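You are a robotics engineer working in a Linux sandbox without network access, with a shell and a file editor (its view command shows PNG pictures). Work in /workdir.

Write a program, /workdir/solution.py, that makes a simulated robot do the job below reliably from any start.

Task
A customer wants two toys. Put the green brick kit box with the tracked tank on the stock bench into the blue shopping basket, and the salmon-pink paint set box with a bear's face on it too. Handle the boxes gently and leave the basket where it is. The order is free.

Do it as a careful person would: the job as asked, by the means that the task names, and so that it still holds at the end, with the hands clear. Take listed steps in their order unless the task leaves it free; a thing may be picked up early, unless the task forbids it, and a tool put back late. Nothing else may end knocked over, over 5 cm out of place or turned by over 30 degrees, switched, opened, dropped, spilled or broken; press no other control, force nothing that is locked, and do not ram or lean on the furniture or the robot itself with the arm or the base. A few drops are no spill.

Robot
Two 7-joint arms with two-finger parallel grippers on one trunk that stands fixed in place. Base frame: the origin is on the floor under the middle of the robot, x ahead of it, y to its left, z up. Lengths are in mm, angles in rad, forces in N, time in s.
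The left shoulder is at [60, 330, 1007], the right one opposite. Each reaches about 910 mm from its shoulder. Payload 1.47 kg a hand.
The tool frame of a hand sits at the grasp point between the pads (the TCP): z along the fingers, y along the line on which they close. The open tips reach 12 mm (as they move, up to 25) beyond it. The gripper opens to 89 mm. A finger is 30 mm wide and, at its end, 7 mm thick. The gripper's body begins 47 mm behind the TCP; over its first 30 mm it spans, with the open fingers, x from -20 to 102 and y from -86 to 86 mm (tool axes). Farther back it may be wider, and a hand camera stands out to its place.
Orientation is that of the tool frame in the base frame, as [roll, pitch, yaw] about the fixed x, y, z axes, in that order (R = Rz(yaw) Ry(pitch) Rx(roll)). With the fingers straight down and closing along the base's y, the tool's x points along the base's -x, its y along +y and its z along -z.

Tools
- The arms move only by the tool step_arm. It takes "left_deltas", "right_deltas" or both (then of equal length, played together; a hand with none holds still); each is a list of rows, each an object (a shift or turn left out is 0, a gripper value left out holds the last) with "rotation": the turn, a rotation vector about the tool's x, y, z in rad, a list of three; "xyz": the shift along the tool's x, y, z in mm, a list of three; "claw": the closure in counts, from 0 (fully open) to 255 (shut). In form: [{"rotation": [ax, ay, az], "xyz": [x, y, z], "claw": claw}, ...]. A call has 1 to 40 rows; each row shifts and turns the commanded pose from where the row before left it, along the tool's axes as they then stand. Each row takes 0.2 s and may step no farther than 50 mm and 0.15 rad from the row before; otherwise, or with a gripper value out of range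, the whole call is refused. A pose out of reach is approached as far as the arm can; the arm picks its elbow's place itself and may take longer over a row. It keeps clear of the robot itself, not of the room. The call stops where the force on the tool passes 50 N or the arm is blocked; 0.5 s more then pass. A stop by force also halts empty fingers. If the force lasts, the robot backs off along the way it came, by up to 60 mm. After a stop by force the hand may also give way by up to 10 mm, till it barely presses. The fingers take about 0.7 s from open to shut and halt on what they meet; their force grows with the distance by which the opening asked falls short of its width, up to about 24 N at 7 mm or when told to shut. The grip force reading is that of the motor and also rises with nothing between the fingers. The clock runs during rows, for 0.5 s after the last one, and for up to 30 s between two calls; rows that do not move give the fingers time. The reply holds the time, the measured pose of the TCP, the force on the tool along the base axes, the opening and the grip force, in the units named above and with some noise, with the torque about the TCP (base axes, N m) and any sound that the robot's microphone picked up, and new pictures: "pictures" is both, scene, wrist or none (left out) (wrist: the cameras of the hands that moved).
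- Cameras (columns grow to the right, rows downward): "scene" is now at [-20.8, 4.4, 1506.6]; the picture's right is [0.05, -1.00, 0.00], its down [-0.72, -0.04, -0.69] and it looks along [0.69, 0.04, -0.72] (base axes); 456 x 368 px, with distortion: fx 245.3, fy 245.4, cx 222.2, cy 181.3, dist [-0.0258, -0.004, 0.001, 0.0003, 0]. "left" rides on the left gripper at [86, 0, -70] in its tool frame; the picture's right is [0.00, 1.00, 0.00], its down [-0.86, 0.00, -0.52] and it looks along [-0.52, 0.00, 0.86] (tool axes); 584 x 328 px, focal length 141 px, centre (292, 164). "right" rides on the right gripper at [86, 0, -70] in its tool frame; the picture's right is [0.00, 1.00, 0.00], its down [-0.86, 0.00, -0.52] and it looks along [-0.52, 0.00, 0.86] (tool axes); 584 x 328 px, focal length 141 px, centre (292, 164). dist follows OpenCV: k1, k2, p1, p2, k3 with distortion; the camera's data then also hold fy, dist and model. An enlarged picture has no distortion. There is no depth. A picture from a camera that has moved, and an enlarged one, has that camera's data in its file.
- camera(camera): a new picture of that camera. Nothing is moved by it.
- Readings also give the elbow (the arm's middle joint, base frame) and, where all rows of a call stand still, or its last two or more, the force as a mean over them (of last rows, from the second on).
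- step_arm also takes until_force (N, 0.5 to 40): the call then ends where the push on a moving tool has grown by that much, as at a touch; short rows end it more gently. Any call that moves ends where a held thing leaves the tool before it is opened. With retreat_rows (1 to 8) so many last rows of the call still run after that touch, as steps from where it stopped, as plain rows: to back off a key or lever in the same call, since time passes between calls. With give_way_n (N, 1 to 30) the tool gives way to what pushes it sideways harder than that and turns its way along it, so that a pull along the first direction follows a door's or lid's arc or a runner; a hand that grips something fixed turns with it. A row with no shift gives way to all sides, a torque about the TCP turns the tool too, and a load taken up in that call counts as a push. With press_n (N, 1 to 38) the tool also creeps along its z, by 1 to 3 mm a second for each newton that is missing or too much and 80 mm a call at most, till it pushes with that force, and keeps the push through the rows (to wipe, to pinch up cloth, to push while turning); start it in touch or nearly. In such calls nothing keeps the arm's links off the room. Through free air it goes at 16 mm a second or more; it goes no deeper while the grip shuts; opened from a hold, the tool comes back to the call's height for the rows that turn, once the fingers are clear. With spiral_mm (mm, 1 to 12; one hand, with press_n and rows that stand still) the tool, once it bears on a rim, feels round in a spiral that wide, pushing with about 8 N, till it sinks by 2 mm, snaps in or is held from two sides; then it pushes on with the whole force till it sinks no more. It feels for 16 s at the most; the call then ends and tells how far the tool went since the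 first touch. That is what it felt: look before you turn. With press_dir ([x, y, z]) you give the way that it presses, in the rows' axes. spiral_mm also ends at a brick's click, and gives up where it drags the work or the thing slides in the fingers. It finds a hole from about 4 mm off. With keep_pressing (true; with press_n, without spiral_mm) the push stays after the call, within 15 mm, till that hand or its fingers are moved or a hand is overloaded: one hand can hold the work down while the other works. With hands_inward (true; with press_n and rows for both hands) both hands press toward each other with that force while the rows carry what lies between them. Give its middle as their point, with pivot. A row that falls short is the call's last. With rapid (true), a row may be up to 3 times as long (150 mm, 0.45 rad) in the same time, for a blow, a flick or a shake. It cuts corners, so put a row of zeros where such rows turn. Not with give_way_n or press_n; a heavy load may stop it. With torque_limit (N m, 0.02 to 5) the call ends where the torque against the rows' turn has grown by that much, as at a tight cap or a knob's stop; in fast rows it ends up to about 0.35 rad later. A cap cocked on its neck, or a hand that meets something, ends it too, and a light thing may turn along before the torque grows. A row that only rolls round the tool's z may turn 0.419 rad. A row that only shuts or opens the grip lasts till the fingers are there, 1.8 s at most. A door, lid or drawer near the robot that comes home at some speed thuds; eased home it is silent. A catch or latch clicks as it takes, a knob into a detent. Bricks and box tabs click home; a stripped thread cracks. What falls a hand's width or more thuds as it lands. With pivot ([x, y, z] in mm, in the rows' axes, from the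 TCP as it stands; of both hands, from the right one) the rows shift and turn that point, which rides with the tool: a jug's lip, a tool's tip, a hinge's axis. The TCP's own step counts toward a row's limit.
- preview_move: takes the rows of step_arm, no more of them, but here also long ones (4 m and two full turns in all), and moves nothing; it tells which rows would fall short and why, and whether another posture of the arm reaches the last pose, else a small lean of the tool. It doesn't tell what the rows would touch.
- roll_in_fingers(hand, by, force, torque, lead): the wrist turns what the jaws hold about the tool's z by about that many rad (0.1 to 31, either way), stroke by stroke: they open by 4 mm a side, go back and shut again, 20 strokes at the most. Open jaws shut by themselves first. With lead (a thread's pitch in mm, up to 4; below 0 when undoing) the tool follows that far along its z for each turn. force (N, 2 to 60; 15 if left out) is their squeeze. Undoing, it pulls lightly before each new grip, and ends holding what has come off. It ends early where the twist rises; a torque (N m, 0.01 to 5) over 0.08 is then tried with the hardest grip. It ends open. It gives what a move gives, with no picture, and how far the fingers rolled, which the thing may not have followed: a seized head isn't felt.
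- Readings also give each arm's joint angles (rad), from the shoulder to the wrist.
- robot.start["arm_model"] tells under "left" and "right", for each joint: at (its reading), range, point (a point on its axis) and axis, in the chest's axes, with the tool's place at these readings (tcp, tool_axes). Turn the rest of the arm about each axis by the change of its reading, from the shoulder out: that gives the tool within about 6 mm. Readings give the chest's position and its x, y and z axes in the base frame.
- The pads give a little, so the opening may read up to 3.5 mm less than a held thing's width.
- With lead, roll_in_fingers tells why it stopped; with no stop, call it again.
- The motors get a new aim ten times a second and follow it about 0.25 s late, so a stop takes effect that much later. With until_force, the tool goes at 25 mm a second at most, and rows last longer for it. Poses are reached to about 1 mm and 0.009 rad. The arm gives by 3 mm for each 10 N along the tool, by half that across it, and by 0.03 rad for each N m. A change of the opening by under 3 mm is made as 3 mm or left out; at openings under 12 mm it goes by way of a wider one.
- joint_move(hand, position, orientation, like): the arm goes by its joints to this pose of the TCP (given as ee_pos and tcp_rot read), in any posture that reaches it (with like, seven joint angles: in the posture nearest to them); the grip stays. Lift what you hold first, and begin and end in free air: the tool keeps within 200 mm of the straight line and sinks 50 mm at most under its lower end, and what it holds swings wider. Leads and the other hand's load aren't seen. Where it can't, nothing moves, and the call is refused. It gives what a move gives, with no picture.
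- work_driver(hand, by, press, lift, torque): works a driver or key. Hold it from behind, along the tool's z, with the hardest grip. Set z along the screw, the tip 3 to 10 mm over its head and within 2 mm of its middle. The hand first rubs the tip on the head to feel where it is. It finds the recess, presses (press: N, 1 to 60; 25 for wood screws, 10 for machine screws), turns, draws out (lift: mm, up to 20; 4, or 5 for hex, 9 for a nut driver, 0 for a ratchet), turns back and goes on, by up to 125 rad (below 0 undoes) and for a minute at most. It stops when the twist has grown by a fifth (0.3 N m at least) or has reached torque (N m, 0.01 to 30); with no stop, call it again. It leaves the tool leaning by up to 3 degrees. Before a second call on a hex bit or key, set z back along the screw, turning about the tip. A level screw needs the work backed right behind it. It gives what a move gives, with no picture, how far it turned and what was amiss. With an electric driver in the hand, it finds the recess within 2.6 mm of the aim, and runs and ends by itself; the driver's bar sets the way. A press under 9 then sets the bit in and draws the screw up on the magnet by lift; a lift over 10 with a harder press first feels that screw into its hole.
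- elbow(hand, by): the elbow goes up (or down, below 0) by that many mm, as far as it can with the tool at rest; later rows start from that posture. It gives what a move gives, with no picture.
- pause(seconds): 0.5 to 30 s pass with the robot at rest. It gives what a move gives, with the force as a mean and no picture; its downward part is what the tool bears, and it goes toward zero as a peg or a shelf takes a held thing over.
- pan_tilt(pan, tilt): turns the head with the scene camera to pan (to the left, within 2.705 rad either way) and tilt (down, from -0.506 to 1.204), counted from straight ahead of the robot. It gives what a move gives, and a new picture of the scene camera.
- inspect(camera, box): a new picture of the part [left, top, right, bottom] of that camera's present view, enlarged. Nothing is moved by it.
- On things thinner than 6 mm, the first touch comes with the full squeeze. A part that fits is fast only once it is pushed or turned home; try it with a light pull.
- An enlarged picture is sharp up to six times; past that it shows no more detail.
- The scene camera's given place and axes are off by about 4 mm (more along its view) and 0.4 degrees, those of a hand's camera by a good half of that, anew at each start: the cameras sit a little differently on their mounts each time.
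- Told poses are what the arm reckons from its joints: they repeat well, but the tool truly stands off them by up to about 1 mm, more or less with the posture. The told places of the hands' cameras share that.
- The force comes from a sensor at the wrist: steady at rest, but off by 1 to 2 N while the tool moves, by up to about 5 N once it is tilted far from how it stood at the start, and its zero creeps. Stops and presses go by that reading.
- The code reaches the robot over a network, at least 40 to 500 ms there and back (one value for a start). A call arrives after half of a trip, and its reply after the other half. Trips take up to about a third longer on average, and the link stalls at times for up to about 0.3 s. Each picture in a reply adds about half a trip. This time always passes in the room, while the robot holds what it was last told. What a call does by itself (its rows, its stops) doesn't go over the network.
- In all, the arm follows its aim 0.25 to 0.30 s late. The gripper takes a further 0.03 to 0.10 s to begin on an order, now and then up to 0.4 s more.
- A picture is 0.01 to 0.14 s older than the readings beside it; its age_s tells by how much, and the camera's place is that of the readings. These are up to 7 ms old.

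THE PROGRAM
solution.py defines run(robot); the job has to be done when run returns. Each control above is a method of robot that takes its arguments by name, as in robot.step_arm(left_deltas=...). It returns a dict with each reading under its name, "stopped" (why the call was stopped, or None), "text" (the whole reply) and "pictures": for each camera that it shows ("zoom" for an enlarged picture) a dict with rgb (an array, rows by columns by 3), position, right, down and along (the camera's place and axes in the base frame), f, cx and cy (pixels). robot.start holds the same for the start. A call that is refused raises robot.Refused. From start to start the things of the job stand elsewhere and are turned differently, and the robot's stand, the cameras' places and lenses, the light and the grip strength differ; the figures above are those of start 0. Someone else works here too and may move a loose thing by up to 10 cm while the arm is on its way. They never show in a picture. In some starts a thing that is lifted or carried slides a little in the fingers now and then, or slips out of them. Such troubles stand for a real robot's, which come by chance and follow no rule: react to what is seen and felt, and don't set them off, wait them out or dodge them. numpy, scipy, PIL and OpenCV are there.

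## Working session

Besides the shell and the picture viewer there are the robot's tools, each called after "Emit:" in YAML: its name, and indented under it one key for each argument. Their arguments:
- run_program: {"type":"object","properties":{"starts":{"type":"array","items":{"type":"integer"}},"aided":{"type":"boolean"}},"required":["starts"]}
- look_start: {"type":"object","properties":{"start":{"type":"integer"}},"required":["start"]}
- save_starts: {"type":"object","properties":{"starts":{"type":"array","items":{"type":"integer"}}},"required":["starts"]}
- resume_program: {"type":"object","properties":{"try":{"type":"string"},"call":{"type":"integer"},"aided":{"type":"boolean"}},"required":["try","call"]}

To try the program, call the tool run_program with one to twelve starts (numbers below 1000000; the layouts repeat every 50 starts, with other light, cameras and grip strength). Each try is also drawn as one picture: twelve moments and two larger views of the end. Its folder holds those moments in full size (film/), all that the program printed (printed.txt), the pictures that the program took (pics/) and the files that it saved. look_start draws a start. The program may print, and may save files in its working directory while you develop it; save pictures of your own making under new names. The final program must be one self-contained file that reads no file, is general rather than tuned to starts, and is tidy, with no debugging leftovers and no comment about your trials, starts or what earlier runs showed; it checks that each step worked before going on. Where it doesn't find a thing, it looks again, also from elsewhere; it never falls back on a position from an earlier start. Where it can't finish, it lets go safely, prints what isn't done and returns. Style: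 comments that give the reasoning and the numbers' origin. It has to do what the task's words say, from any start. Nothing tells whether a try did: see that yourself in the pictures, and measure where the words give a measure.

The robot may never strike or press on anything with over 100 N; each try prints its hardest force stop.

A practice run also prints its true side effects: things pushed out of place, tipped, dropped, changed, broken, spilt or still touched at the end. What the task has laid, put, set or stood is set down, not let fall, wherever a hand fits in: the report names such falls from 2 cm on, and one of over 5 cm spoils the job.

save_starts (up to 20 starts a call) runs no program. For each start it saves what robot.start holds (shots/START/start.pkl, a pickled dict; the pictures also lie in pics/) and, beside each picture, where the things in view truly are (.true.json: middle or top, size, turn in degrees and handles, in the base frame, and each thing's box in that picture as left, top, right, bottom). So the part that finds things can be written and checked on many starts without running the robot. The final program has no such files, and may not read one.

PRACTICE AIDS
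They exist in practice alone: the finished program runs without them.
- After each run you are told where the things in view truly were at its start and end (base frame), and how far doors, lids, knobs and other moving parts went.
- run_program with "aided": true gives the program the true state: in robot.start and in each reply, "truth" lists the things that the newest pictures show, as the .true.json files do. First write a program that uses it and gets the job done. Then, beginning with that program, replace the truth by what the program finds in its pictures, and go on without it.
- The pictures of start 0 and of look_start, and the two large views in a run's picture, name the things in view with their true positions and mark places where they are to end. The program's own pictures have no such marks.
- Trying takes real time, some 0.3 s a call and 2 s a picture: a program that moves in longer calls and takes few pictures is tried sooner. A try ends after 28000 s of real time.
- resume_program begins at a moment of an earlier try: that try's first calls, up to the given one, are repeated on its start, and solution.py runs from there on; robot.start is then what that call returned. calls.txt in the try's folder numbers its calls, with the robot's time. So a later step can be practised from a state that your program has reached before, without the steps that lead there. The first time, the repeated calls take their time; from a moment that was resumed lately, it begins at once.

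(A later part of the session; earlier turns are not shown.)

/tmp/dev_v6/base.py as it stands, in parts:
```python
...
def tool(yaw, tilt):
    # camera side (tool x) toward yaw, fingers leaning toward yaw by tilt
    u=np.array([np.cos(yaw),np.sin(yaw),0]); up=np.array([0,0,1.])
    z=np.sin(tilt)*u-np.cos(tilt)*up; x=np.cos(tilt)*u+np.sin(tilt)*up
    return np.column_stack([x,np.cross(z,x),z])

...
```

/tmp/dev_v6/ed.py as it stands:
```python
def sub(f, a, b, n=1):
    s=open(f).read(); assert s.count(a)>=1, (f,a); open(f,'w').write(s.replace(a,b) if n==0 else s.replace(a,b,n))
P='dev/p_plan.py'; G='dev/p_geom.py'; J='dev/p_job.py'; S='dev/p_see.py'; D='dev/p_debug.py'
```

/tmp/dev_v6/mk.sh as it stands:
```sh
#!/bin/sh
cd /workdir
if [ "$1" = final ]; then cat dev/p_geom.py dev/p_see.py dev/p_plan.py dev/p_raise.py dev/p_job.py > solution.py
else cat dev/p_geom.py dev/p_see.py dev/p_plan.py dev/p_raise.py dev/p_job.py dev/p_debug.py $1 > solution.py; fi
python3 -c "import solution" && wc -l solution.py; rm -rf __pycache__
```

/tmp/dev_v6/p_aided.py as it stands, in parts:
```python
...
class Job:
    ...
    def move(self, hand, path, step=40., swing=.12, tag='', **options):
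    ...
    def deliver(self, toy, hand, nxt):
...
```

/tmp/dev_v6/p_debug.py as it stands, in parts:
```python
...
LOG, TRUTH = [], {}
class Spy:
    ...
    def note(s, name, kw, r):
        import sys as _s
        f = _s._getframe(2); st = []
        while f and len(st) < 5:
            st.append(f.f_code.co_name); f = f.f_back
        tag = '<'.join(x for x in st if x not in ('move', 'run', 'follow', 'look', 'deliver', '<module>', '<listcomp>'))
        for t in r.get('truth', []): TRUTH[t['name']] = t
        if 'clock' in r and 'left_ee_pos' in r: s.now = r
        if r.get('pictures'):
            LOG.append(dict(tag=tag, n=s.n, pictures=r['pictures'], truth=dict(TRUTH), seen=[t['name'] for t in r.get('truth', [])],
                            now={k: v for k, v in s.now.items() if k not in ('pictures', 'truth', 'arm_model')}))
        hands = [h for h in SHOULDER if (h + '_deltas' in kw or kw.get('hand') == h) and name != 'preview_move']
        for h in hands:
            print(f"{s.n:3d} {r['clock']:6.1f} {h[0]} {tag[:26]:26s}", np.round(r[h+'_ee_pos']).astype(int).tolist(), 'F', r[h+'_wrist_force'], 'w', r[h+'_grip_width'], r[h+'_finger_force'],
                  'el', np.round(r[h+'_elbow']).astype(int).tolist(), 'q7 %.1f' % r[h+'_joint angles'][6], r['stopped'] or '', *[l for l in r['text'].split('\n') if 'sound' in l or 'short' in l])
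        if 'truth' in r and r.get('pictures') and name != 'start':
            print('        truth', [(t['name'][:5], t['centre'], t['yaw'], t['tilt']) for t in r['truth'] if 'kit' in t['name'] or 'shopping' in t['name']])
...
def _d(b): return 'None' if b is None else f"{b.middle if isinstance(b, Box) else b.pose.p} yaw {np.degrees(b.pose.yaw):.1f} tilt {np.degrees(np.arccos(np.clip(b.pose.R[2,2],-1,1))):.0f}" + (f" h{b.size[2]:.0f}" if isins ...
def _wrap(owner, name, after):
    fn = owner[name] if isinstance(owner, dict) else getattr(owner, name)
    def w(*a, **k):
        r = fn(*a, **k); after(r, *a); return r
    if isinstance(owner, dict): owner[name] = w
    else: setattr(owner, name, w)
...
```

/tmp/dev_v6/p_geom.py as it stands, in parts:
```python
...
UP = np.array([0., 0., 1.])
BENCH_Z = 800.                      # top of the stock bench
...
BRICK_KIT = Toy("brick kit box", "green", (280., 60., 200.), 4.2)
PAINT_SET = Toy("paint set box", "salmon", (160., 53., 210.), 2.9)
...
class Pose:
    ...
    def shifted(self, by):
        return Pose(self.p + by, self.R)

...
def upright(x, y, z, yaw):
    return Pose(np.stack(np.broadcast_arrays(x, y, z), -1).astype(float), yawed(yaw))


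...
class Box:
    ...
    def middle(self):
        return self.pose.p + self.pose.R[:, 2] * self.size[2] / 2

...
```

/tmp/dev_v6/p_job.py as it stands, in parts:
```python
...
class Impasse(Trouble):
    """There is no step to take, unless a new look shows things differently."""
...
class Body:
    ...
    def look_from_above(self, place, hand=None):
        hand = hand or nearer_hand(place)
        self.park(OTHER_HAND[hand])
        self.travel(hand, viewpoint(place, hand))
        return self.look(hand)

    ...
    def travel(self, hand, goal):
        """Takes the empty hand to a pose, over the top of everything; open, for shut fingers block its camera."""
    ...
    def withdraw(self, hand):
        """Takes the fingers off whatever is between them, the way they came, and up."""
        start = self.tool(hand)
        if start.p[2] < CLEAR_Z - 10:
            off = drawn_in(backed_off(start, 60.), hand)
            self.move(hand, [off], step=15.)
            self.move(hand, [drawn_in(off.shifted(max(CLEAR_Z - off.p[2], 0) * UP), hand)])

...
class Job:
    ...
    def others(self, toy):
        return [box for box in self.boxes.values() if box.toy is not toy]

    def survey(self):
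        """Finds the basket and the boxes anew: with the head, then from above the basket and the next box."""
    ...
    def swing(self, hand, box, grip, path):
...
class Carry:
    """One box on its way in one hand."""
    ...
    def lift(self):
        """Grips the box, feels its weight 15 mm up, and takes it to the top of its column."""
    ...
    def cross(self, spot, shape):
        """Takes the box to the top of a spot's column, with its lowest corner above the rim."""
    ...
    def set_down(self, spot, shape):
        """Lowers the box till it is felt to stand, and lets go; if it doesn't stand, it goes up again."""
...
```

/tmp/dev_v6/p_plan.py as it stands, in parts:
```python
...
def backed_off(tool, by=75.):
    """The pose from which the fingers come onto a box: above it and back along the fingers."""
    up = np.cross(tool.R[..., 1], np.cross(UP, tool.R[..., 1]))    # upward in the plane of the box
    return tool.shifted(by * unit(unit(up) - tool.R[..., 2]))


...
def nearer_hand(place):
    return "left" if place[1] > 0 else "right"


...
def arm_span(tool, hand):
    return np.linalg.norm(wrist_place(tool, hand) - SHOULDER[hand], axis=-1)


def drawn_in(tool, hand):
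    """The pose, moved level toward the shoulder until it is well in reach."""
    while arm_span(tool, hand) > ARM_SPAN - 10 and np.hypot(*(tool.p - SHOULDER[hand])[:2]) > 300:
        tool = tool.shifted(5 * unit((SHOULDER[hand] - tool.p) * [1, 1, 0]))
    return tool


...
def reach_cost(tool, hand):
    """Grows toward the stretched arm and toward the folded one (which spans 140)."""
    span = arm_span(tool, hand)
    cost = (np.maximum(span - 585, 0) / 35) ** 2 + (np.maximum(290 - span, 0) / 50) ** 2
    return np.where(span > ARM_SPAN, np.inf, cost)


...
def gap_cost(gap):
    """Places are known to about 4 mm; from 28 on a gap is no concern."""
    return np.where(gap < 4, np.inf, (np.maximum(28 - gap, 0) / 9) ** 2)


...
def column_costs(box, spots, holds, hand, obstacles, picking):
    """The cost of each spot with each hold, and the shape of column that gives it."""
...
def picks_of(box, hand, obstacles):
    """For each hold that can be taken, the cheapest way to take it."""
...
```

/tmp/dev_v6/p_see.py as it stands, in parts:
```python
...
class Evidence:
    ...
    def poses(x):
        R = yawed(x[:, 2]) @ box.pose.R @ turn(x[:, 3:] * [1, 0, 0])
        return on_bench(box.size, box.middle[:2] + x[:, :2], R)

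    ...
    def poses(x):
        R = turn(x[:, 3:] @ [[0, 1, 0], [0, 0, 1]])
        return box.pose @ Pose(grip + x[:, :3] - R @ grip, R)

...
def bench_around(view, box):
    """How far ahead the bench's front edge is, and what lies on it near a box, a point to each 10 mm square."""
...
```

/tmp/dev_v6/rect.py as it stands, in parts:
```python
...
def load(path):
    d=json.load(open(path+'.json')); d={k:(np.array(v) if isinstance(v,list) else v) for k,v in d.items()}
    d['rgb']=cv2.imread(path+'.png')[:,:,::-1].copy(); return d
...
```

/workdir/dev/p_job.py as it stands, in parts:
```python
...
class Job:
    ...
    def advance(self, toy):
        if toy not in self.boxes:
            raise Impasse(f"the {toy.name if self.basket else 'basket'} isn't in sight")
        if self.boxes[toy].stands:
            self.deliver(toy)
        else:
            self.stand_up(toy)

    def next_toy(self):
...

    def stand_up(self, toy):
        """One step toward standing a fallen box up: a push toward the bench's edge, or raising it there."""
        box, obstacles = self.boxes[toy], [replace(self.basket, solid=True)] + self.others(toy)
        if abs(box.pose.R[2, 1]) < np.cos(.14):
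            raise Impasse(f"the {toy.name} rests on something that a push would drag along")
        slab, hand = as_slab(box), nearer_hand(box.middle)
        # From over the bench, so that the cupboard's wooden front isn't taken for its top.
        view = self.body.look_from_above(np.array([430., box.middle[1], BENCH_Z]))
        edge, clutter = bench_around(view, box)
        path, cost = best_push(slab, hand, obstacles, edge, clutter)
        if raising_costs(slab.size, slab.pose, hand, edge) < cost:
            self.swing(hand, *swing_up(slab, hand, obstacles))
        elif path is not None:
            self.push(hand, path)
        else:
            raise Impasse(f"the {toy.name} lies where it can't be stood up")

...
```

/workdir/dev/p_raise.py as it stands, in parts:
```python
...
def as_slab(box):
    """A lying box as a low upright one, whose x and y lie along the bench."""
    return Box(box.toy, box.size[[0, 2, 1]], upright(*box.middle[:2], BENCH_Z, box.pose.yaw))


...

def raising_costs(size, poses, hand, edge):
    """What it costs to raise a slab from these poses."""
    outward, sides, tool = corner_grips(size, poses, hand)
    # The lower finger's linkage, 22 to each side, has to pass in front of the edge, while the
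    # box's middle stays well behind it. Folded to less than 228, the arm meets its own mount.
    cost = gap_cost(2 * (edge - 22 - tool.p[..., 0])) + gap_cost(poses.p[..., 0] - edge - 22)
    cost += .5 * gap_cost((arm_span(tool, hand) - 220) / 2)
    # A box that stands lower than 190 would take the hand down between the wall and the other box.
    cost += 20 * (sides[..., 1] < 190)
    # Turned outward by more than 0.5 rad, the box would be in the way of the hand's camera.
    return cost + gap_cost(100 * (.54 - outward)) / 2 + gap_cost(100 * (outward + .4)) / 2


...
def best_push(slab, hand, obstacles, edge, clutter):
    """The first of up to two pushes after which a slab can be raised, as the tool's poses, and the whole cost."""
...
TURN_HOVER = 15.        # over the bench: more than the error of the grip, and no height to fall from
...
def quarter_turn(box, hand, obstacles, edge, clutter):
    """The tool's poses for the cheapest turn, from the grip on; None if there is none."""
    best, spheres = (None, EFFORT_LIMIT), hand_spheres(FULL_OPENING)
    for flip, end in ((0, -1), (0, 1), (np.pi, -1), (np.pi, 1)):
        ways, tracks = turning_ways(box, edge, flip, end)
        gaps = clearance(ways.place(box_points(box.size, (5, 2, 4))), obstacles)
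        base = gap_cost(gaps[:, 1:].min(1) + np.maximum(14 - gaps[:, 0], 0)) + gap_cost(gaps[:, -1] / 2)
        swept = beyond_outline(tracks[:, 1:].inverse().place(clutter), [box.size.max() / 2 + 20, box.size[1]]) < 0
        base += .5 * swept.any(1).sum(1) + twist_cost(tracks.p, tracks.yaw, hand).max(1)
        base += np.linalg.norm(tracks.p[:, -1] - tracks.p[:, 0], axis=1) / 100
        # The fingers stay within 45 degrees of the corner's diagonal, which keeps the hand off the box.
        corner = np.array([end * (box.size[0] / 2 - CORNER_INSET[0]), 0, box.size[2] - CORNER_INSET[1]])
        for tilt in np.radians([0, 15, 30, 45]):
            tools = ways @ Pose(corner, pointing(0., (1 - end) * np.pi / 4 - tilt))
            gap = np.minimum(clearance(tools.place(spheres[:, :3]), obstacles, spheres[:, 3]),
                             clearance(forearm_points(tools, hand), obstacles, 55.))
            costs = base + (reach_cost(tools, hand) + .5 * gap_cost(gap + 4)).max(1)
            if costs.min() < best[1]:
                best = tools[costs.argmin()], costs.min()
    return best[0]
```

```bash
cd /workdir && python3 - <<'E'
import sys,pickle,glob; sys.path.insert(0,'dev')
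from ed import *
R='dev/p_raise.py'
sub(J,'''        if self.boxes[toy].stands:
            self.deliver(toy)
        else:
            self.stand_up(toy)
''','''        if not self.boxes[toy].stands:
            self.stand_up(toy)
        elif self.boxes[toy].size[2] != toy.size[2]:
            self.turn_upright(toy)
        else:
            self.deliver(toy)
''')
sub(J,'''    def stand_up(self, toy):
        """One step toward standing a fallen box up: a push toward the bench's edge, or raising it there."""
        box, obstacles = self.boxes[toy], [replace(self.basket, solid=True)] + self.others(toy)
        if abs(box.pose.R[2, 1]) < np.cos(.14):
            raise Impasse(f"the {toy.name} rests on something that a push would drag along")
        slab, hand = as_slab(box), nearer_hand(box.middle)
        # From over the bench, so that the cupboard's wooden front isn't taken for its top.
        view = self.body.look_from_above(np.array([430., box.middle[1], BENCH_Z]))
        edge, clutter = bench_around(view, box)
        path, cost = best_push(slab, hand, obstacles, edge, clutter)
''','''    def surroundings(self, box):
        """What work on the bench has to mind: the tall things, the bench's edge and the flat things."""
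        # From over the bench, so that the cupboard's wooden front isn't taken for its top.
        view = self.body.look_from_above(np.array([430., box.middle[1], BENCH_Z]))
        return [replace(self.basket, solid=True)] + self.others(box.toy), *bench_around(view, box)

    def turn_upright(self, toy):
        """Turns a box back that stands on the wrong side; without room for that, it goes in as it is."""
        box = self.boxes[toy]
        hand = nearer_hand(box.middle)
        path = quarter_turn(box, hand, *self.surroundings(box))
        if path is None:
            self.deliver(toy)
        else:
            self.swing(hand, box, path[0].shifted(-TURN_HOVER * UP), path)

    def stand_up(self, toy):
        """One step toward standing a fallen box up: a push toward the bench's edge, or raising it there."""
        box = self.boxes[toy]
        if abs(box.pose.R[2, 1]) < np.cos(.14):
            raise Impasse(f"the {toy.name} rests on something that a push would drag along")
        slab, hand = as_slab(box), nearer_hand(box.middle)
        obstacles, edge, clutter = self.surroundings(box)
        path, cost = best_push(slab, hand, obstacles, edge, clutter)
''')
sub(R,'''    # box's middle stays well behind it. Folded to less than 228, the arm meets its own mount.
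    cost = gap_cost(2 * (edge - 22 - tool.p[..., 0])) + gap_cost(poses.p[..., 0] - edge - 22)
    cost += .5 * gap_cost((arm_span(tool, hand) - 220) / 2)
''','''    # box's middle stays well behind it.
    cost = gap_cost(2 * (edge - 22 - tool.p[..., 0])) + gap_cost(poses.p[..., 0] - edge - 22) + fold_cost(tool, hand)
''')
sub(R,'''def raising_costs(''','''def fold_cost(tool, hand):
    """Folded to less than 228 with the hand down at the bench, the arm meets its own mount."""
    return .5 * gap_cost((arm_span(tool, hand) - 220) / 2)


def raising_costs(''')
sub(R,'''            costs = base + (reach_cost(tools, hand) + .5 * gap_cost(gap + 4)).max(1)''','''            costs = base + (reach_cost(tools, hand) + fold_cost(tools, hand) + .5 * gap_cost(gap + 4)).max(1)''')
s=pickle.load(open(sorted(glob.glob('shots/*/start.pkl'))[0],'rb'))
import numpy as np; np.set_printoptions(precision=3,suppress=True)
for k,v in s['arm_model']['left'].items() if isinstance(s['arm_model']['left'],dict) else enumerate(s['arm_model']['left']): print(k,v)
E
cat >> dev/p_debug.py <<'E'
_wrap(globals(), 'quarter_turn', lambda r, box, hand, *a: print('PLAN turn', _d(box), hand, r and (r.p[0], r.p[-1], np.degrees(np.arccos(-r.R[[0, -1], 2, 2].clip(-1, 1))), 'cam z', r.R[[0, -1], 2, 0])))
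E
cat > dev/x_side.py <<'E'

# practice only: put a box on its other narrow side at a chosen place, then run the job
_job_run = _run
def _run(robot):
    job = Job(robot); body = job.body
    job.survey()
    key = int(round(TRUTH['brick kit box']['centre'][0] + TRUTH['brick kit box']['centre'][1] + 7 * robot.start['right_ee_pos'][2]))
    rng = np.random.default_rng(key)
    toy = _TOY
    side = -1 if toy is BRICK_KIT else 1
    for _ in range(6):
        try:
            box = job.boxes[toy]
            if not box.stands: break
            if box.size[2] == toy.size[2]:
                job.turn_upright(toy); job.survey()
                continue
            hand = nearer_hand(box.middle); obstacles = [replace(job.basket, solid=True)] + job.others(toy)
            picks = picks_of(box, hand, obstacles)
            for _ in range(200):
                spot = upright(rng.uniform(400, 850), side * rng.uniform(200, 420), BENCH_Z, rng.uniform(-1.5, 1.5))
                if toy is BRICK_KIT and abs(spot.p[1]) > 280: continue
                costs, shapes = column_costs(box, spot[None], [p.hold for p in picks], hand, obstacles, False)
                costs = costs[0] + [p.cost for p in picks]
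                if costs.min() < 12: break
            pick = picks[costs.argmin()]; grip = pick.pose @ pick.hold
            body.travel(hand, drawn_in(backed_off(grip, 110.), hand)); body.move(hand, [grip], until_force=4)
            c = Carry(body, pick, replace(box, pose=pick.pose), job.basket)
            c.lift(); c.cross(spot, shapes[0, costs.argmin()]); c.set_down(spot, shapes[0, costs.argmin()])
            break
        except Trouble as t:
            print('Looking again (staging)', t); body.withdraw(nearer_hand(box.middle)); job.survey()
    print('DROP staged')
    robot.start = dict(body.now, pictures=robot.start['pictures'])
    _job_run(robot)
_TOY = PAINT_SET
E
dev/mk.sh dev/x_side.py; cat dev/summ.sh
```

```text
at [0.73269, -0.31887, -0.00873, 1.4591, -0.00279, 2.00085, -2.41903]
range [[-3.05433, 3.05433], [-2.02458, 2.05949], [-3.05433, 3.05433], [-0.05236, 3.15905], [-3.05433, 3.05433], [-1.65806, 3.10669], [-3.05433, 3.05433]]
point [[60.0, 330.0, 0.0], [60.0, 330.0, 0.0], [-8.3, 391.4, 278.2], [29.1, 358.4, 294.7], [238.4, 174.0, 508.0], [238.4, 174.0, 508.0], [295.4, 123.7, 411.1]]
axis [[0.0, 0.0, -1.0], [0.6689, 0.7434, 0.0], [0.233, -0.2097, -0.9496], [0.6627, 0.7489, -0.0028], [-0.6814, 0.6013, -0.4173], [0.6618, 0.7497, -0.0001], [-0.0002, 0.0003, 1.0]]
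slides [False, False, False, False, False, False, False]
tcp [295.4, 123.7, 261.3]
tool_axes [[-1.0, 0.0006, -0.0002], [0.0006, 1.0, -0.0003], [0.0002, -0.0003, -1.0]]
1456 solution.py
#!/bin/bash
# compact digest of runs: plans, slides, troubles
for d in $(ls -dv runs/$1*); do echo "== $d"; python3 - "$d" <<'PY'
import sys,re
last=None
for l in open(sys.argv[1]+'/printed.txt'):
    l=l.rstrip()
    if l.startswith('PLAN'):
        k=re.sub(r'cost \S+','',l)
        if k!=last: print('  ',re.sub(r'\s+',' ',l)[5:].replace('.0','')[:110])
        last=k
    elif l.startswith(('Looking','Not done','Traceback','DROP')) or 'Error' in l: print('  !!',l[:150])
    elif 'left the tool' in l or 'sound' in l or 'short' in l or 'blocked' in l: print('  **',re.sub(r'\s+',' ',l)[:60],'…',l[-70:])
    elif 'grip slid' in l and '[0. 0. 0.]' not in l:
        k=l.split('low')[0]
        if k!=last: print('   ~',re.sub(r'\s+',' ',l)[:52])
        last=k
PY
done
```

Emit:
run_program:
  starts: [443,445,401,407]
  aided: true

```text
start 443: the program ran to its end; ended at 340 s after 99 calls; force stops 0; side effects: none; picture: runs/048_start443/film.png
truly, at the start (base frame, mm): brick kit box middle [812.0, -268.0, 900.0], turned -159.0 degrees; shopping basket middle [650.0, 0.0, 908.0], turned 0.0 degrees; craft kit box middle [652.0, 261.0, 905.0], turned 122.0 degrees; left basket handle middle [484.0, 0.0, 1021.0], turned to -0.0 degrees (shut 0.0, open 97.0); sticky hand toy middle [455.0, -470.0, 814.0], turned -90.0 degrees
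truly, at the end (base frame, mm): brick kit box middle [646.0, -52.0, 903.0], turned 180.0 degrees; shopping basket middle [650.0, 0.0, 908.0], turned 0.0 degrees; craft kit box middle [759.0, 278.0, 880.0], turned 111.0 degrees
truly, parts that move: left basket handle turns from 0 (shut) to 97 (open) degrees: -0 at the start, -0 to -0 on the way, -0 at the end; right basket handle turns from 0 (shut) to 97 (open) degrees: -0 at the start, -0 to -0 on the way, -0 at the end; top bench drawer unit drawer slides from 0 (shut) to 475 (open) mm: 0 at the start, 0 to 0 on the way, 0 at the end; second bench drawer unit drawer slides from 0 (shut) to 475 (open) mm: 0 at the start, 0 to 0 on the way, 0 at the end

start 445: the program ran to its end; ended at 443 s after 139 calls; force stops 0; side effects: none; picture: runs/048_start445/film.png
truly, at the start (base frame, mm): brick kit box middle [822.0, -303.0, 900.0], turned -154.0 degrees; shopping basket middle [808.0, -13.0, 908.0], turned 0.0 degrees; craft kit box middle [521.0, 318.0, 905.0], turned 41.0 degrees
truly, at the end (base frame, mm): brick kit box middle [807.0, -63.0, 903.0], turned -180.0 degrees; shopping basket middle [808.0, -13.0, 908.0], turned 0.0 degrees; craft kit box middle [747.0, 23.0, 908.0], turned 180.0 degrees
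truly, parts that move: left basket handle turns from 0 (shut) to 97 (open) degrees: -0 at the start, -0 to -0 on the way, -0 at the end; right basket handle turns from 0 (shut) to 97 (open) degrees: -0 at the start, -0 to -0 on the way, -0 at the end; top bench drawer unit drawer slides from 0 (shut) to 475 (open) mm: 0 at the start, 0 to 0 on the way, 0 at the end; second bench drawer unit drawer slides from 0 (shut) to 475 (open) mm: 0 at the start, 0 to 0 on the way, 0 at the end

start 401: the program ran to its end; ended at 742 s after 251 calls; force stops 0; side effects: none; picture: runs/048_start401/film.png
truly, at the start (base frame, mm): brick kit box middle [843.0, -351.0, 900.0], turned 164.0 degrees; shopping basket middle [526.0, -27.0, 908.0], turned 178.0 degrees; craft kit box middle [464.0, 338.0, 905.0], turned -14.0 degrees; right basket handle middle [360.0, -20.0, 1021.0], turned to -0.0 degrees (shut 0.0, open 97.0); left basket handle middle [692.0, -34.0, 1021.0], turned to -0.0 degrees (shut 0.0, open 97.0)
truly, at the end (base frame, mm): brick kit box middle [530.0, -67.0, 903.0], turned -176.0 degrees; shopping basket middle [526.0, -27.0, 908.0], turned 178.0 degrees; craft kit box middle [454.0, 18.0, 908.0], turned -2.0 degrees
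truly, parts that move: right basket handle turns from 0 (shut) to 97 (open) degrees: -0 at the start, -0 to -0 on the way, -0 at the end; left basket handle turns from 0 (shut) to 97 (open) degrees: -0 at the start, -0 to -0 on the way, -0 at the end; top bench drawer unit drawer slides from 0 (shut) to 475 (open) mm: 0 at the start, 0 to 0 on the way, 0 at the end

start 407: the program ran to its end; ended at 401 s after 126 calls; force stops 0; side effects: none; picture: runs/048_start407/film.png
truly, at the start (base frame, mm): brick kit box middle [478.0, -302.0, 900.0], turned -141.0 degrees; shopping basket middle [878.0, 14.0, 908.0], turned 88.0 degrees; craft kit box middle [458.0, 249.0, 905.0], turned 170.0 degrees
truly, at the end (base frame, mm): brick kit box middle [887.0, -22.0, 903.0], turned -123.0 degrees; shopping basket middle [878.0, 14.0, 908.0], turned 88.0 degrees; craft kit box middle [858.0, 131.0, 908.0], turned -167.0 degrees
truly, parts that move: left basket handle turns from 0 (shut) to 97 (open) degrees: -0 at the start, -0 to -0 on the way, -0 at the end; right basket handle turns from 0 (shut) to 97 (open) degrees: -0 at the start, -0 to -0 on the way, -0 at the end; top bench drawer unit drawer slides from 0 (shut) to 475 (open) mm: 0 at the start, 0 to 0 on the way, 0 at the end
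```

```bash
cd /workdir && dev/summ.sh 048; grep -n -A14 'PLAN turn' runs/048_start443/printed.txt | cut -c1-210 | head -90
```

```text
== runs/048_start401
   turn [466.3 335.2 905. ] yaw -14.4 tilt 0 h210 left (array([ 526.4, 319.8, 1005. ]), array([447.3, 380.7, 957.
  **  11 41.8 l travel<swing<turn_upright< [440, 319, 1283] F [-0 … n: row 14 (row 14: the arm is stretched; short by 31.0 mm and 0.0 rad)
  !! Looking again (staging) the hand doesn't reach the fallen box's corner
   turn [465.2 335.5 905. ] yaw -15.9 tilt 0 h210 left (array([ 524.9, 318.5, 1005. ]), array([450.4, 381.4, 957.
  **  21 77.9 l travel<swing<turn_upright< [441, 317, 1282] F [-0 … n: row 14 (row 14: the arm is stretched; short by 29.0 mm and 0.0 rad)
  !! Looking again (staging) the hand doesn't reach the fallen box's corner
   turn [465.6 336. 905. ] yaw -14.7 tilt 0 h210 left (array([ 525.6, 320.3, 1005. ]), array([449.8, 380.8, 957. 
  **  31 116.8 l travel<swing<turn_upright< [441, 318, 1282] F [- … n: row 14 (row 14: the arm is stretched; short by 29.0 mm and 0.0 rad)
  !! Looking again (staging) the hand doesn't reach the fallen box's corner
   turn [465.8 335.3 905. ] yaw -13.6 tilt 0 h210 left (array([ 526.1, 320.7, 1005. ]), array([446.2, 380.3, 957.
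  **  41 155.1 l travel<swing<turn_upright< [441, 319, 1282] F [0 … n: row 14 (row 14: the arm is stretched; short by 29.0 mm and 0.0 rad)
  !! Looking again (staging) the hand doesn't reach the fallen box's corner
   turn [465.9 334.4 905. ] yaw -13.4 tilt 0 h210 left (array([ 526.2, 320. , 1005. ]), array([446.9, 380.2, 957.
  **  51 193.2 l travel<swing<turn_upright< [440, 319, 1282] F [- … n: row 14 (row 14: the arm is stretched; short by 29.0 mm and 0.0 rad)
  !! Looking again (staging) the hand doesn't reach the fallen box's corner
   turn [467. 335.5 905. ] yaw -13.8 tilt 0 h210 left (array([ 527.2, 320.6, 1005. ]), array([446.5, 380.4, 957. 
  **  61 230.1 l travel<swing<turn_upright< [441, 318, 1282] F [- … n: row 14 (row 14: the arm is stretched; short by 28.0 mm and 0.0 rad)
  !! Looking again (staging) the hand doesn't reach the fallen box's corner
  !! DROP staged
   green right cost 1.9/2.2 tilt 38 [ -0. 0. 187.] askew 0 [[0, 0, 150], [0, 0, 0]] [ 6. -37.] -0
  **  83 308.1 r lift<advance [787, -353, 1081] F [-0.8, 0.9, -0. … e held thing left the tool; the commanded pose is now the measured one
  !! Looking again: the brick kit box slipped out
   green right cost 1.5/2.3 tilt 28 [ -0. 0. 181.] askew 0 [[0, 0, 150], [0, 0, 0]] [ 5. -37.] 7
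  ** 105 366.3 r cross<advance [591, -198, 1248] F [-0.8, 0.4, -0 … e held thing left the tool; the commanded pose is now the measured one
  !! Looking again: the brick kit box slipped out
   green right cost 7.4/10 tilt 0 [ -0. 0. 199.] askew 0 [[0, 0, 150], [0, 20, 0]] [ 6. -49.] -0
  !! Looking again: the brick kit box didn't come up
   green right cost 7.4/10 tilt 0 [ -0. 0. 199.] askew 0 [[0, 0, 150], [0, 20, 0]] [ 6. -49.] 0
  ** 144 463.8 r lift<advance [518, -272, 1110] F [-0.1, -0.2, 0. … e held thing left the tool; the commanded pose is now the measured one
  !! Looking again: the brick kit box slipped out
   green right cost 3.8/5 tilt 15 [ -0. 0. 185.] askew 0 [[0, 0, 0], [0, 0, 50]] [ 5. -37.] 8
   ~  grip slid [-0.3 -0. 5.7] turn -1.2 low 1056 [ 481.7
   salmon left cost 0.6/2.5 tilt 28 [ -0. 0. 191.] askew 0 [[0, 0, 0], [0, 0, 0]] [-30. 52.] 0
  !! Looking again: the paint set box didn't come up
   salmon left cost 0.6/2.4 tilt 28 [ -0. 0. 191.] askew 0 [[0, 0, 0], [0, 0, 0]] [-30. 52.] -0
  !! Looking again: the paint set box didn't come up
   salmon left cost 0.4/2.4 tilt 15 [-29. 0. 185.] askew 0 [[0, 0, 0], [0, 0, 0]] [-74. 39.] -0
== runs/048_start407
   turn [455.8 254. 905. ] yaw -15.1 tilt 0 h210 left (array([ 515.6, 237.8, 1005. ]), array([451.3, 331. , 957. 
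  **  11 39.8 l travel<swing<turn_upright< [383, 263, 1275] F [0. … n: row 14 (row 14: the arm is stretched; short by 34.0 mm and 0.0 rad)
  !! Looking again (staging) the hand doesn't reach the fallen box's corner
   turn [456.5 255.4 905. ] yaw -14.2 tilt 0 h210 left (array([ 516.6, 240.2, 1005. ]), array([450. , 330.6, 957.
  **  21 73.8 l travel<swing<turn_upright< [384, 265, 1275] F [-0 … n: row 14 (row 14: the arm is stretched; short by 34.0 mm and 0.0 rad)
  !! Looking again (staging) the hand doesn't reach the fallen box's corner
   turn [456. 254.4 905. ] yaw -15.1 tilt 0 h210 left (array([ 515.8, 238.2, 1005. ]), array([451.3, 331. , 957. 
  **  31 111.7 l travel<swing<turn_upright< [384, 264, 1276] F [0 … n: row 14 (row 14: the arm is stretched; short by 34.0 mm and 0.0 rad)
  !! Looking again (staging) the hand doesn't reach the fallen box's corner
   turn [457.2 255.2 905. ] yaw -15.2 tilt 0 h210 left (array([ 517. , 238.9, 1005. ]), array([452.4, 331. , 957.
  **  41 146.4 l travel<swing<turn_upright< [382, 265, 1277] F [0 … an: row 13 (row 13: the arm is stretched; short by 3.0 mm and 0.0 rad)
  !! Looking again (staging) the hand doesn't reach the fallen box's corner
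   turn [454.1 256.1 905. ] yaw -13.4 tilt 0 h210 left (array([ 514.4, 241.7, 1005. ]), array([448.8, 330.2, 957.
  **  51 183.6 l travel<swing<turn_upright< [383, 268, 1277] F [- … an: row 13 (row 13: the arm is stretched; short by 7.0 mm and 0.0 rad)
  !! Looking again (staging) the hand doesn't reach the fallen box's corner
   turn [456.8 254.6 905. ] yaw -15.5 tilt 0 h210 left (array([ 516.6, 238.1, 1005. ]), array([451.9, 331.2, 957.
  **  61 222.1 l travel<swing<turn_upright< [384, 263, 1275] F [- … n: row 14 (row 14: the arm is stretched; short by 34.0 mm and 0.0 rad)
  !! Looking again (staging) the hand doesn't reach the fallen box's corner
  !! DROP staged
   green right cost 7.1/21.3 tilt 53 [-50. 0. 197.] askew 0 [[0, 0, 0], [3, 20, 0]] [-33. -8.] -30
   ~  grip slid [0. 0. 3.] turn 1.1 low 1059 [ 480.3 -300
   salmon left cost 3/18.7 tilt 38 [-14. 0. 197.] askew 0 [[0, 0, 0], [0, 20, 0]] [123. 20.] -75
   ~  grip slid [ 0.5 -0. 5.2] turn -0.7 low 1059 [ 456.5
   ~  grip slid [-0.4 -0. 7.9] turn 0.3 low 1062 [ 830.5 
== runs/048_start443
   turn [652.9 260.9 905. ] yaw -58.6 tilt 0 h210 left (array([ 620.5, 313.8, 1005. ]), array([653.5, 389.1, 957.
  !! DROP staged
   green right cost 1.8/4.4 tilt 38 [ -0. 0. 187.] askew 0 [[0, 0, 100], [0, 0, 0]] [ -6. -49.] 0
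   turn [758.6 278.4 880. ] yaw 19.8 tilt 0 h160 left None
  !! Looking again: the paint set box can't be brought into the basket from where it is
   turn [758.2 279.3 880. ] yaw 20.3 tilt 0 h160 left None
  !! Looking again: the paint set box can't be brought into the basket from where it is
   turn [758.3 278.9 880. ] yaw 20.2 tilt 0 h160 left None
  !! Looking again: the paint set box can't be brought into the basket from where it is
  !! Not done: the paint set box is not in the basket.
== runs/048_start445
   turn [520.3 316.1 905. ] yaw 45 tilt 0 h210 left (array([ 564.1, 359.9, 1005. ]), array([470.8, 239.9, 957. ])
  **  11 42.2 l travel<swing<turn_upright< [428, 366, 1275] F [-0 … n: row 20 (row 20: the arm is stretched; short by 23.0 mm and 0.0 rad)
  !! Looking again (staging) the hand doesn't reach the fallen box's corner
   turn [519.6 316. 905. ] yaw 44.2 tilt 0 h210 left (array([ 564. , 359.3, 1005. ]), array([470.1, 240.7, 957. ]
  **  21 79.2 l travel<swing<turn_upright< [428, 366, 1274] F [-1 … n: row 20 (row 20: the arm is stretched; short by 23.0 mm and 0.0 rad)
  !! Looking again (staging) the hand doesn't reach the fallen box's corner
   turn [520.9 313.8 905. ] yaw 41.5 tilt 0 h210 left (array([ 474.5, 272.7, 1005. ]), array([559.8, 380. , 957. 
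  !! DROP staged
   green right cost 1.9/6.6 tilt 38 [ -0. 0. 187.] askew 0 [[0, 0, 150], [0, 20, 0]] [ -6. -49.] -0
   turn [642.7 414.6 880. ] yaw -33.1 tilt 0 h160 left (array([569.8, 462.2, 955. ]), array([ 659.4, 247.1, 1007.
   salmon left cost 1.2/4.2 tilt 28 [-14. 0. 191.] askew 0 [[0, 0, 50], [0, 20, 0]] [-59. 39.] -0
17:PLAN turn [652.9 260.9 905. ] yaw -58.6 tilt 0 h210 left (array([ 620.5,  313.8, 1005. ]), array([653.5, 389.1, 957. ]), array([90.,  0.]), 'cam z', array([1., 0.]))
18- 11   42.8 l travel<swing<turn_upright< [587, 370, 1220] F [-1.6, -0.1, -0.2] w 88.8 0.1 el [102, 358, 1300] q7 -1.9 
19- 13   55.6 l swing<turn_upright<_run    [620, 311, 991] F [-1.4, -0.1, -0.5] w 88.8 0.1 el [218, 342, 1259] q7 -2.4 
20- 14   57.6 l fingers<swing<turn_upright [620, 312, 991] F [-1.7, -0.2, -0.3] w 52.4 27.4 el [218, 342, 1259] q7 -2.4 
21- 15   66.4 l swing<turn_upright<_run    [654, 383, 964] F [-0.2, -0.2, -2.2] w 52.4 27.8 el [223, 331, 1256] q7 0.3 
22- 16   67.4 l swing<turn_upright<_run    [653, 389, 957] F [0.0, -0.1, -2.1] w 52.4 27.9 el [233, 333, 1249] q7 0.3 
23- 17   69.2 l swing<turn_upright<_run    [654, 388, 942] F [-0.1, 0.0, -1.9] w 52.4 27.3 el [236, 333, 1247] q7 0.3 stopped in row 1 (left hand): the force on the tool changed by as much as was asked; the com
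24- 18   70.6 l fingers<swing<turn_upright [653, 389, 942] F [-0.2, -0.1, 0.1] w 88.8 0.0 el [235, 333, 1248] q7 0.3 
25- 19   72.4 l withdraw<park<park_both<su [653, 389, 1002] F [-0.3, 0.0, 0.0] w 88.8 0.1 el [230, 334, 1251] q7 0.3 
26- 20   73.8 l withdraw<park<park_both<su [643, 389, 1120] F [-0.1, 0.0, -0.3] w 88.8 0.0 el [242, 339, 1242] q7 0.3 
27- 21   77.2 l travel<park<park_both<surv [330, 519, 1270] F [-0.6, -0.2, 0.1] w 88.8 0.0 el [-76, 336, 1271] q7 -0.4 
28- 22   78.6 l park<park_both<survey<w<_r [330, 520, 1270] F [-0.5, -0.1, 0.0] w 88.8 0.0 el [-42, 280, 1282] q7 -0.6 
29-        truth [('brick', [812.0, -268.0, 900.0], -159.0, 0), ('shopp', [650.0, 0.0, 908.0], 0.0, 0), ('craft', [578.0, 352.0, 880.0], 117.0, 90)]
30-        handles 658/1006 [634.5   3.7 803. ] yaw -0.1 tilt 0
31- 24   85.8 r travel<look_from_above<sur [591, -21, 1230] F [0.4, 0.8, -0.4] w 88.8 0.0 el [105, -304, 1300] q7 0.0 
--
115:PLAN turn [758.6 278.4 880. ] yaw 19.8 tilt 0 h160 left None
116-Looking again: the paint set box can't be brought into the basket from where it is
117- 79  259.4 l park<park_both<survey<w    [330, 520, 1271] F [-0.6, 0.0, -0.1] w 88.8 0.1 el [-43, 280, 1282] q7 -0.6 
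118-        truth [('brick', [646.0, -52.0, 903.0], 180.0, 0), ('shopp', [650.0, 0.0, 908.0], 0.0, 0), ('craft', [759.0, 278.0, 880.0], 111.0, 90)]
119-        handles 672/962 [635.3   3.4 803. ] yaw -0.1 tilt 0
120- 81  265.8 l travel<look_from_above<sur [591, 28, 1229] F [-0.9, -0.1, -0.2] w 88.8 0.0 el [102, 303, 1300] q7 -0.0 
121-        truth [('brick', [646.0, -52.0, 903.0], 180.0, 0), ('shopp', [650.0, 0.0, 908.0], 0.0, 0), ('craft', [759.0, 278.0, 880.0], 111.0, 90)]
122-        handles 854/1030 [649.8   0.9 803. ] yaw -0.2 tilt 0
123-        agree 0.83 green 2v [645.7 -50.9 900. ] yaw -0.4 tilt 0 h200
124-        agree 0.73 salmon 2v [758.  278.9 880. ] yaw 19.5 tilt 0 h160
125- 83  278.5 l travel<look_from_above<sur [709, 282, 1230] F [-0.4, -0.1, 0.0] w 88.8 0.0 el [153, 342, 1290] q7 0.1 
126-        truth [('brick', [646.0, -52.0, 903.0], 180.0, 0), ('shopp', [650.0, 0.0, 908.0], 0.0, 0), ('craft', [759.0, 278.0, 880.0], 111.0, 90)]
127-        agree 0.80 salmon 3v [758.2 279.3 880. ] yaw 20.3 tilt 0 h160
128-SURVEY basket [649.8   0.9 803. ] yaw -0.2 tilt 0 | green [645.7 -50.9 900. ] yaw -0.4 tilt 0 h200 | salmon [758.2 279.3 880. ] yaw 20.3 tilt 0 h160
129- 85  288.0 l travel<look_from_above<sur [380, 287, 1230] F [-0.6, 0.0, 0.1] w 88.8 0.0 el [-141, 243, 1209] q7 -0.3 
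--
131:PLAN turn [758.2 279.3 880. ] yaw 20.3 tilt 0 h160 left None
132-Looking again: the paint set box can't be brought into the basket from where it is
133- 87  293.2 l park<park_both<survey<w    [330, 520, 1270] F [-0.4, 0.0, 0.1] w 88.8 0.0 el [-43, 280, 1282] q7 -0.6 
134-        truth [('brick', [646.0, -52.0, 903.0], 180.0, 0), ('shopp', [650.0, 0.0, 908.0], 0.0, 0), ('craft', [759.0, 278.0, 880.0], 111.0, 90)]
135-        handles 681/968 [635.1   3.4 803. ] yaw -0.0 tilt 0
136- 89  299.6 l travel<look_from_above<sur [591, 28, 1229] F [-0.3, -0.1, 0.1] w 88.8 0.1 el [103, 303, 1300] q7 -0.0 
137-        truth [('brick', [646.0, -52.0, 903.0], 180.0, 0), ('shopp', [650.0, 0.0, 908.0], 0.0, 0), ('craft', [759.0, 278.0, 880.0], 111.0, 90)]
138-        handles 851/1014 [650.   1. 803.] yaw -0.2 tilt 0
139-        agree 0.83 green 2v [645.5 -50.8 900. ] yaw -0.7 tilt 0 h200
140-        agree 0.72 salmon 2v [758.1 279.9 880. ] yaw 19.4 tilt 0 h160
141- 91  311.3 l travel<look_from_above<sur [709, 284, 1228] F [-0.8, -0.1, 0.0] w 88.8 0.0 el [153, 342, 1289] q7 0.1 
142-        truth [('brick', [646.0, -52.0, 903.0], 180.0, 0), ('shopp', [650.0, 0.0, 908.0], 0.0, 0), ('craft', [759.0, 278.0, 880.0], 111.0, 90)]
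143-        agree 0.80 salmon 3v [758.3 278.9 880. ] yaw 20.2 tilt 0 h160
144-SURVEY basket [650.   1. 803.] yaw -0.2 tilt 0 | green [645.5 -50.8 900. ] yaw -0.7 tilt 0 h200 | salmon [758.3 278.9 880. ] yaw 20.2 tilt 0 h160
145- 93  319.6 l travel<look_from_above<sur [380, 286, 1230] F [-0.5, -0.2, 0.0] w 88.8 0.0 el [-141, 239, 1207] q7 -0.4 
--
147:PLAN turn [758.3 278.9 880. ] yaw 20.2 tilt 0 h160 left None
148-Looking again: the paint set box can't be brought into the basket from where it is
149- 95  323.4 l park<park_both<survey<w    [330, 521, 1270] F [-0.8, -0.2, 0.2] w 88.8 0.0 el [-42, 280, 1282] q7 -0.6 
150-        truth [('brick', [646.0, -52.0, 903.0], 180.0, 0), ('shopp', [650.0, 0.0, 908.0], 0.0, 0), ('craft', [759.0, 278.0, 880.0], 111.0, 90)]
151-        handles 682/978 [635.1   3.5 803. ] yaw -0.0 tilt 0
152- 97  329.9 l travel<look_from_above<sur [591, 27, 1229] F [-0.6, 0.0, -0.3] w 88.8 0.0 el [103, 303, 1300] q7 -0.0 
153-        truth [('brick', [646.0, -52.0, 903.0], 180.0, 0), ('shopp', [650.0, 0.0, 908.0], 0.0, 0), ('craft', [759.0, 278.0, 880.0], 111.0, 90)]
154-        handles 858/1035 [650.    0.7 803. ] yaw -0.2 tilt 0
155-        agree 0.80 green 2v [646.5 -52.3 900. ] yaw -0.1 tilt 0 h200
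156-        agree 0.74 salmon 2v [757.9 279.8 880. ] yaw 19.2 tilt 0 h160
157-SURVEY basket [650.    0.7 803. ] yaw -0.2 tilt 0 | green [646.5 -52.3 900. ] yaw -0.1 tilt 0 h200 | salmon [757.9 279.8 880. ] yaw 19.2 tilt 0 h160
158- 99  339.8 l park<park_both<_run        [332, 519, 1270] F [-0.4, -0.3, 0.2] w 88.8 0.1 el [-42, 281, 1282] q7 -0.6 
159-Not done: the paint set box is not in the basket.
160-
161-
```

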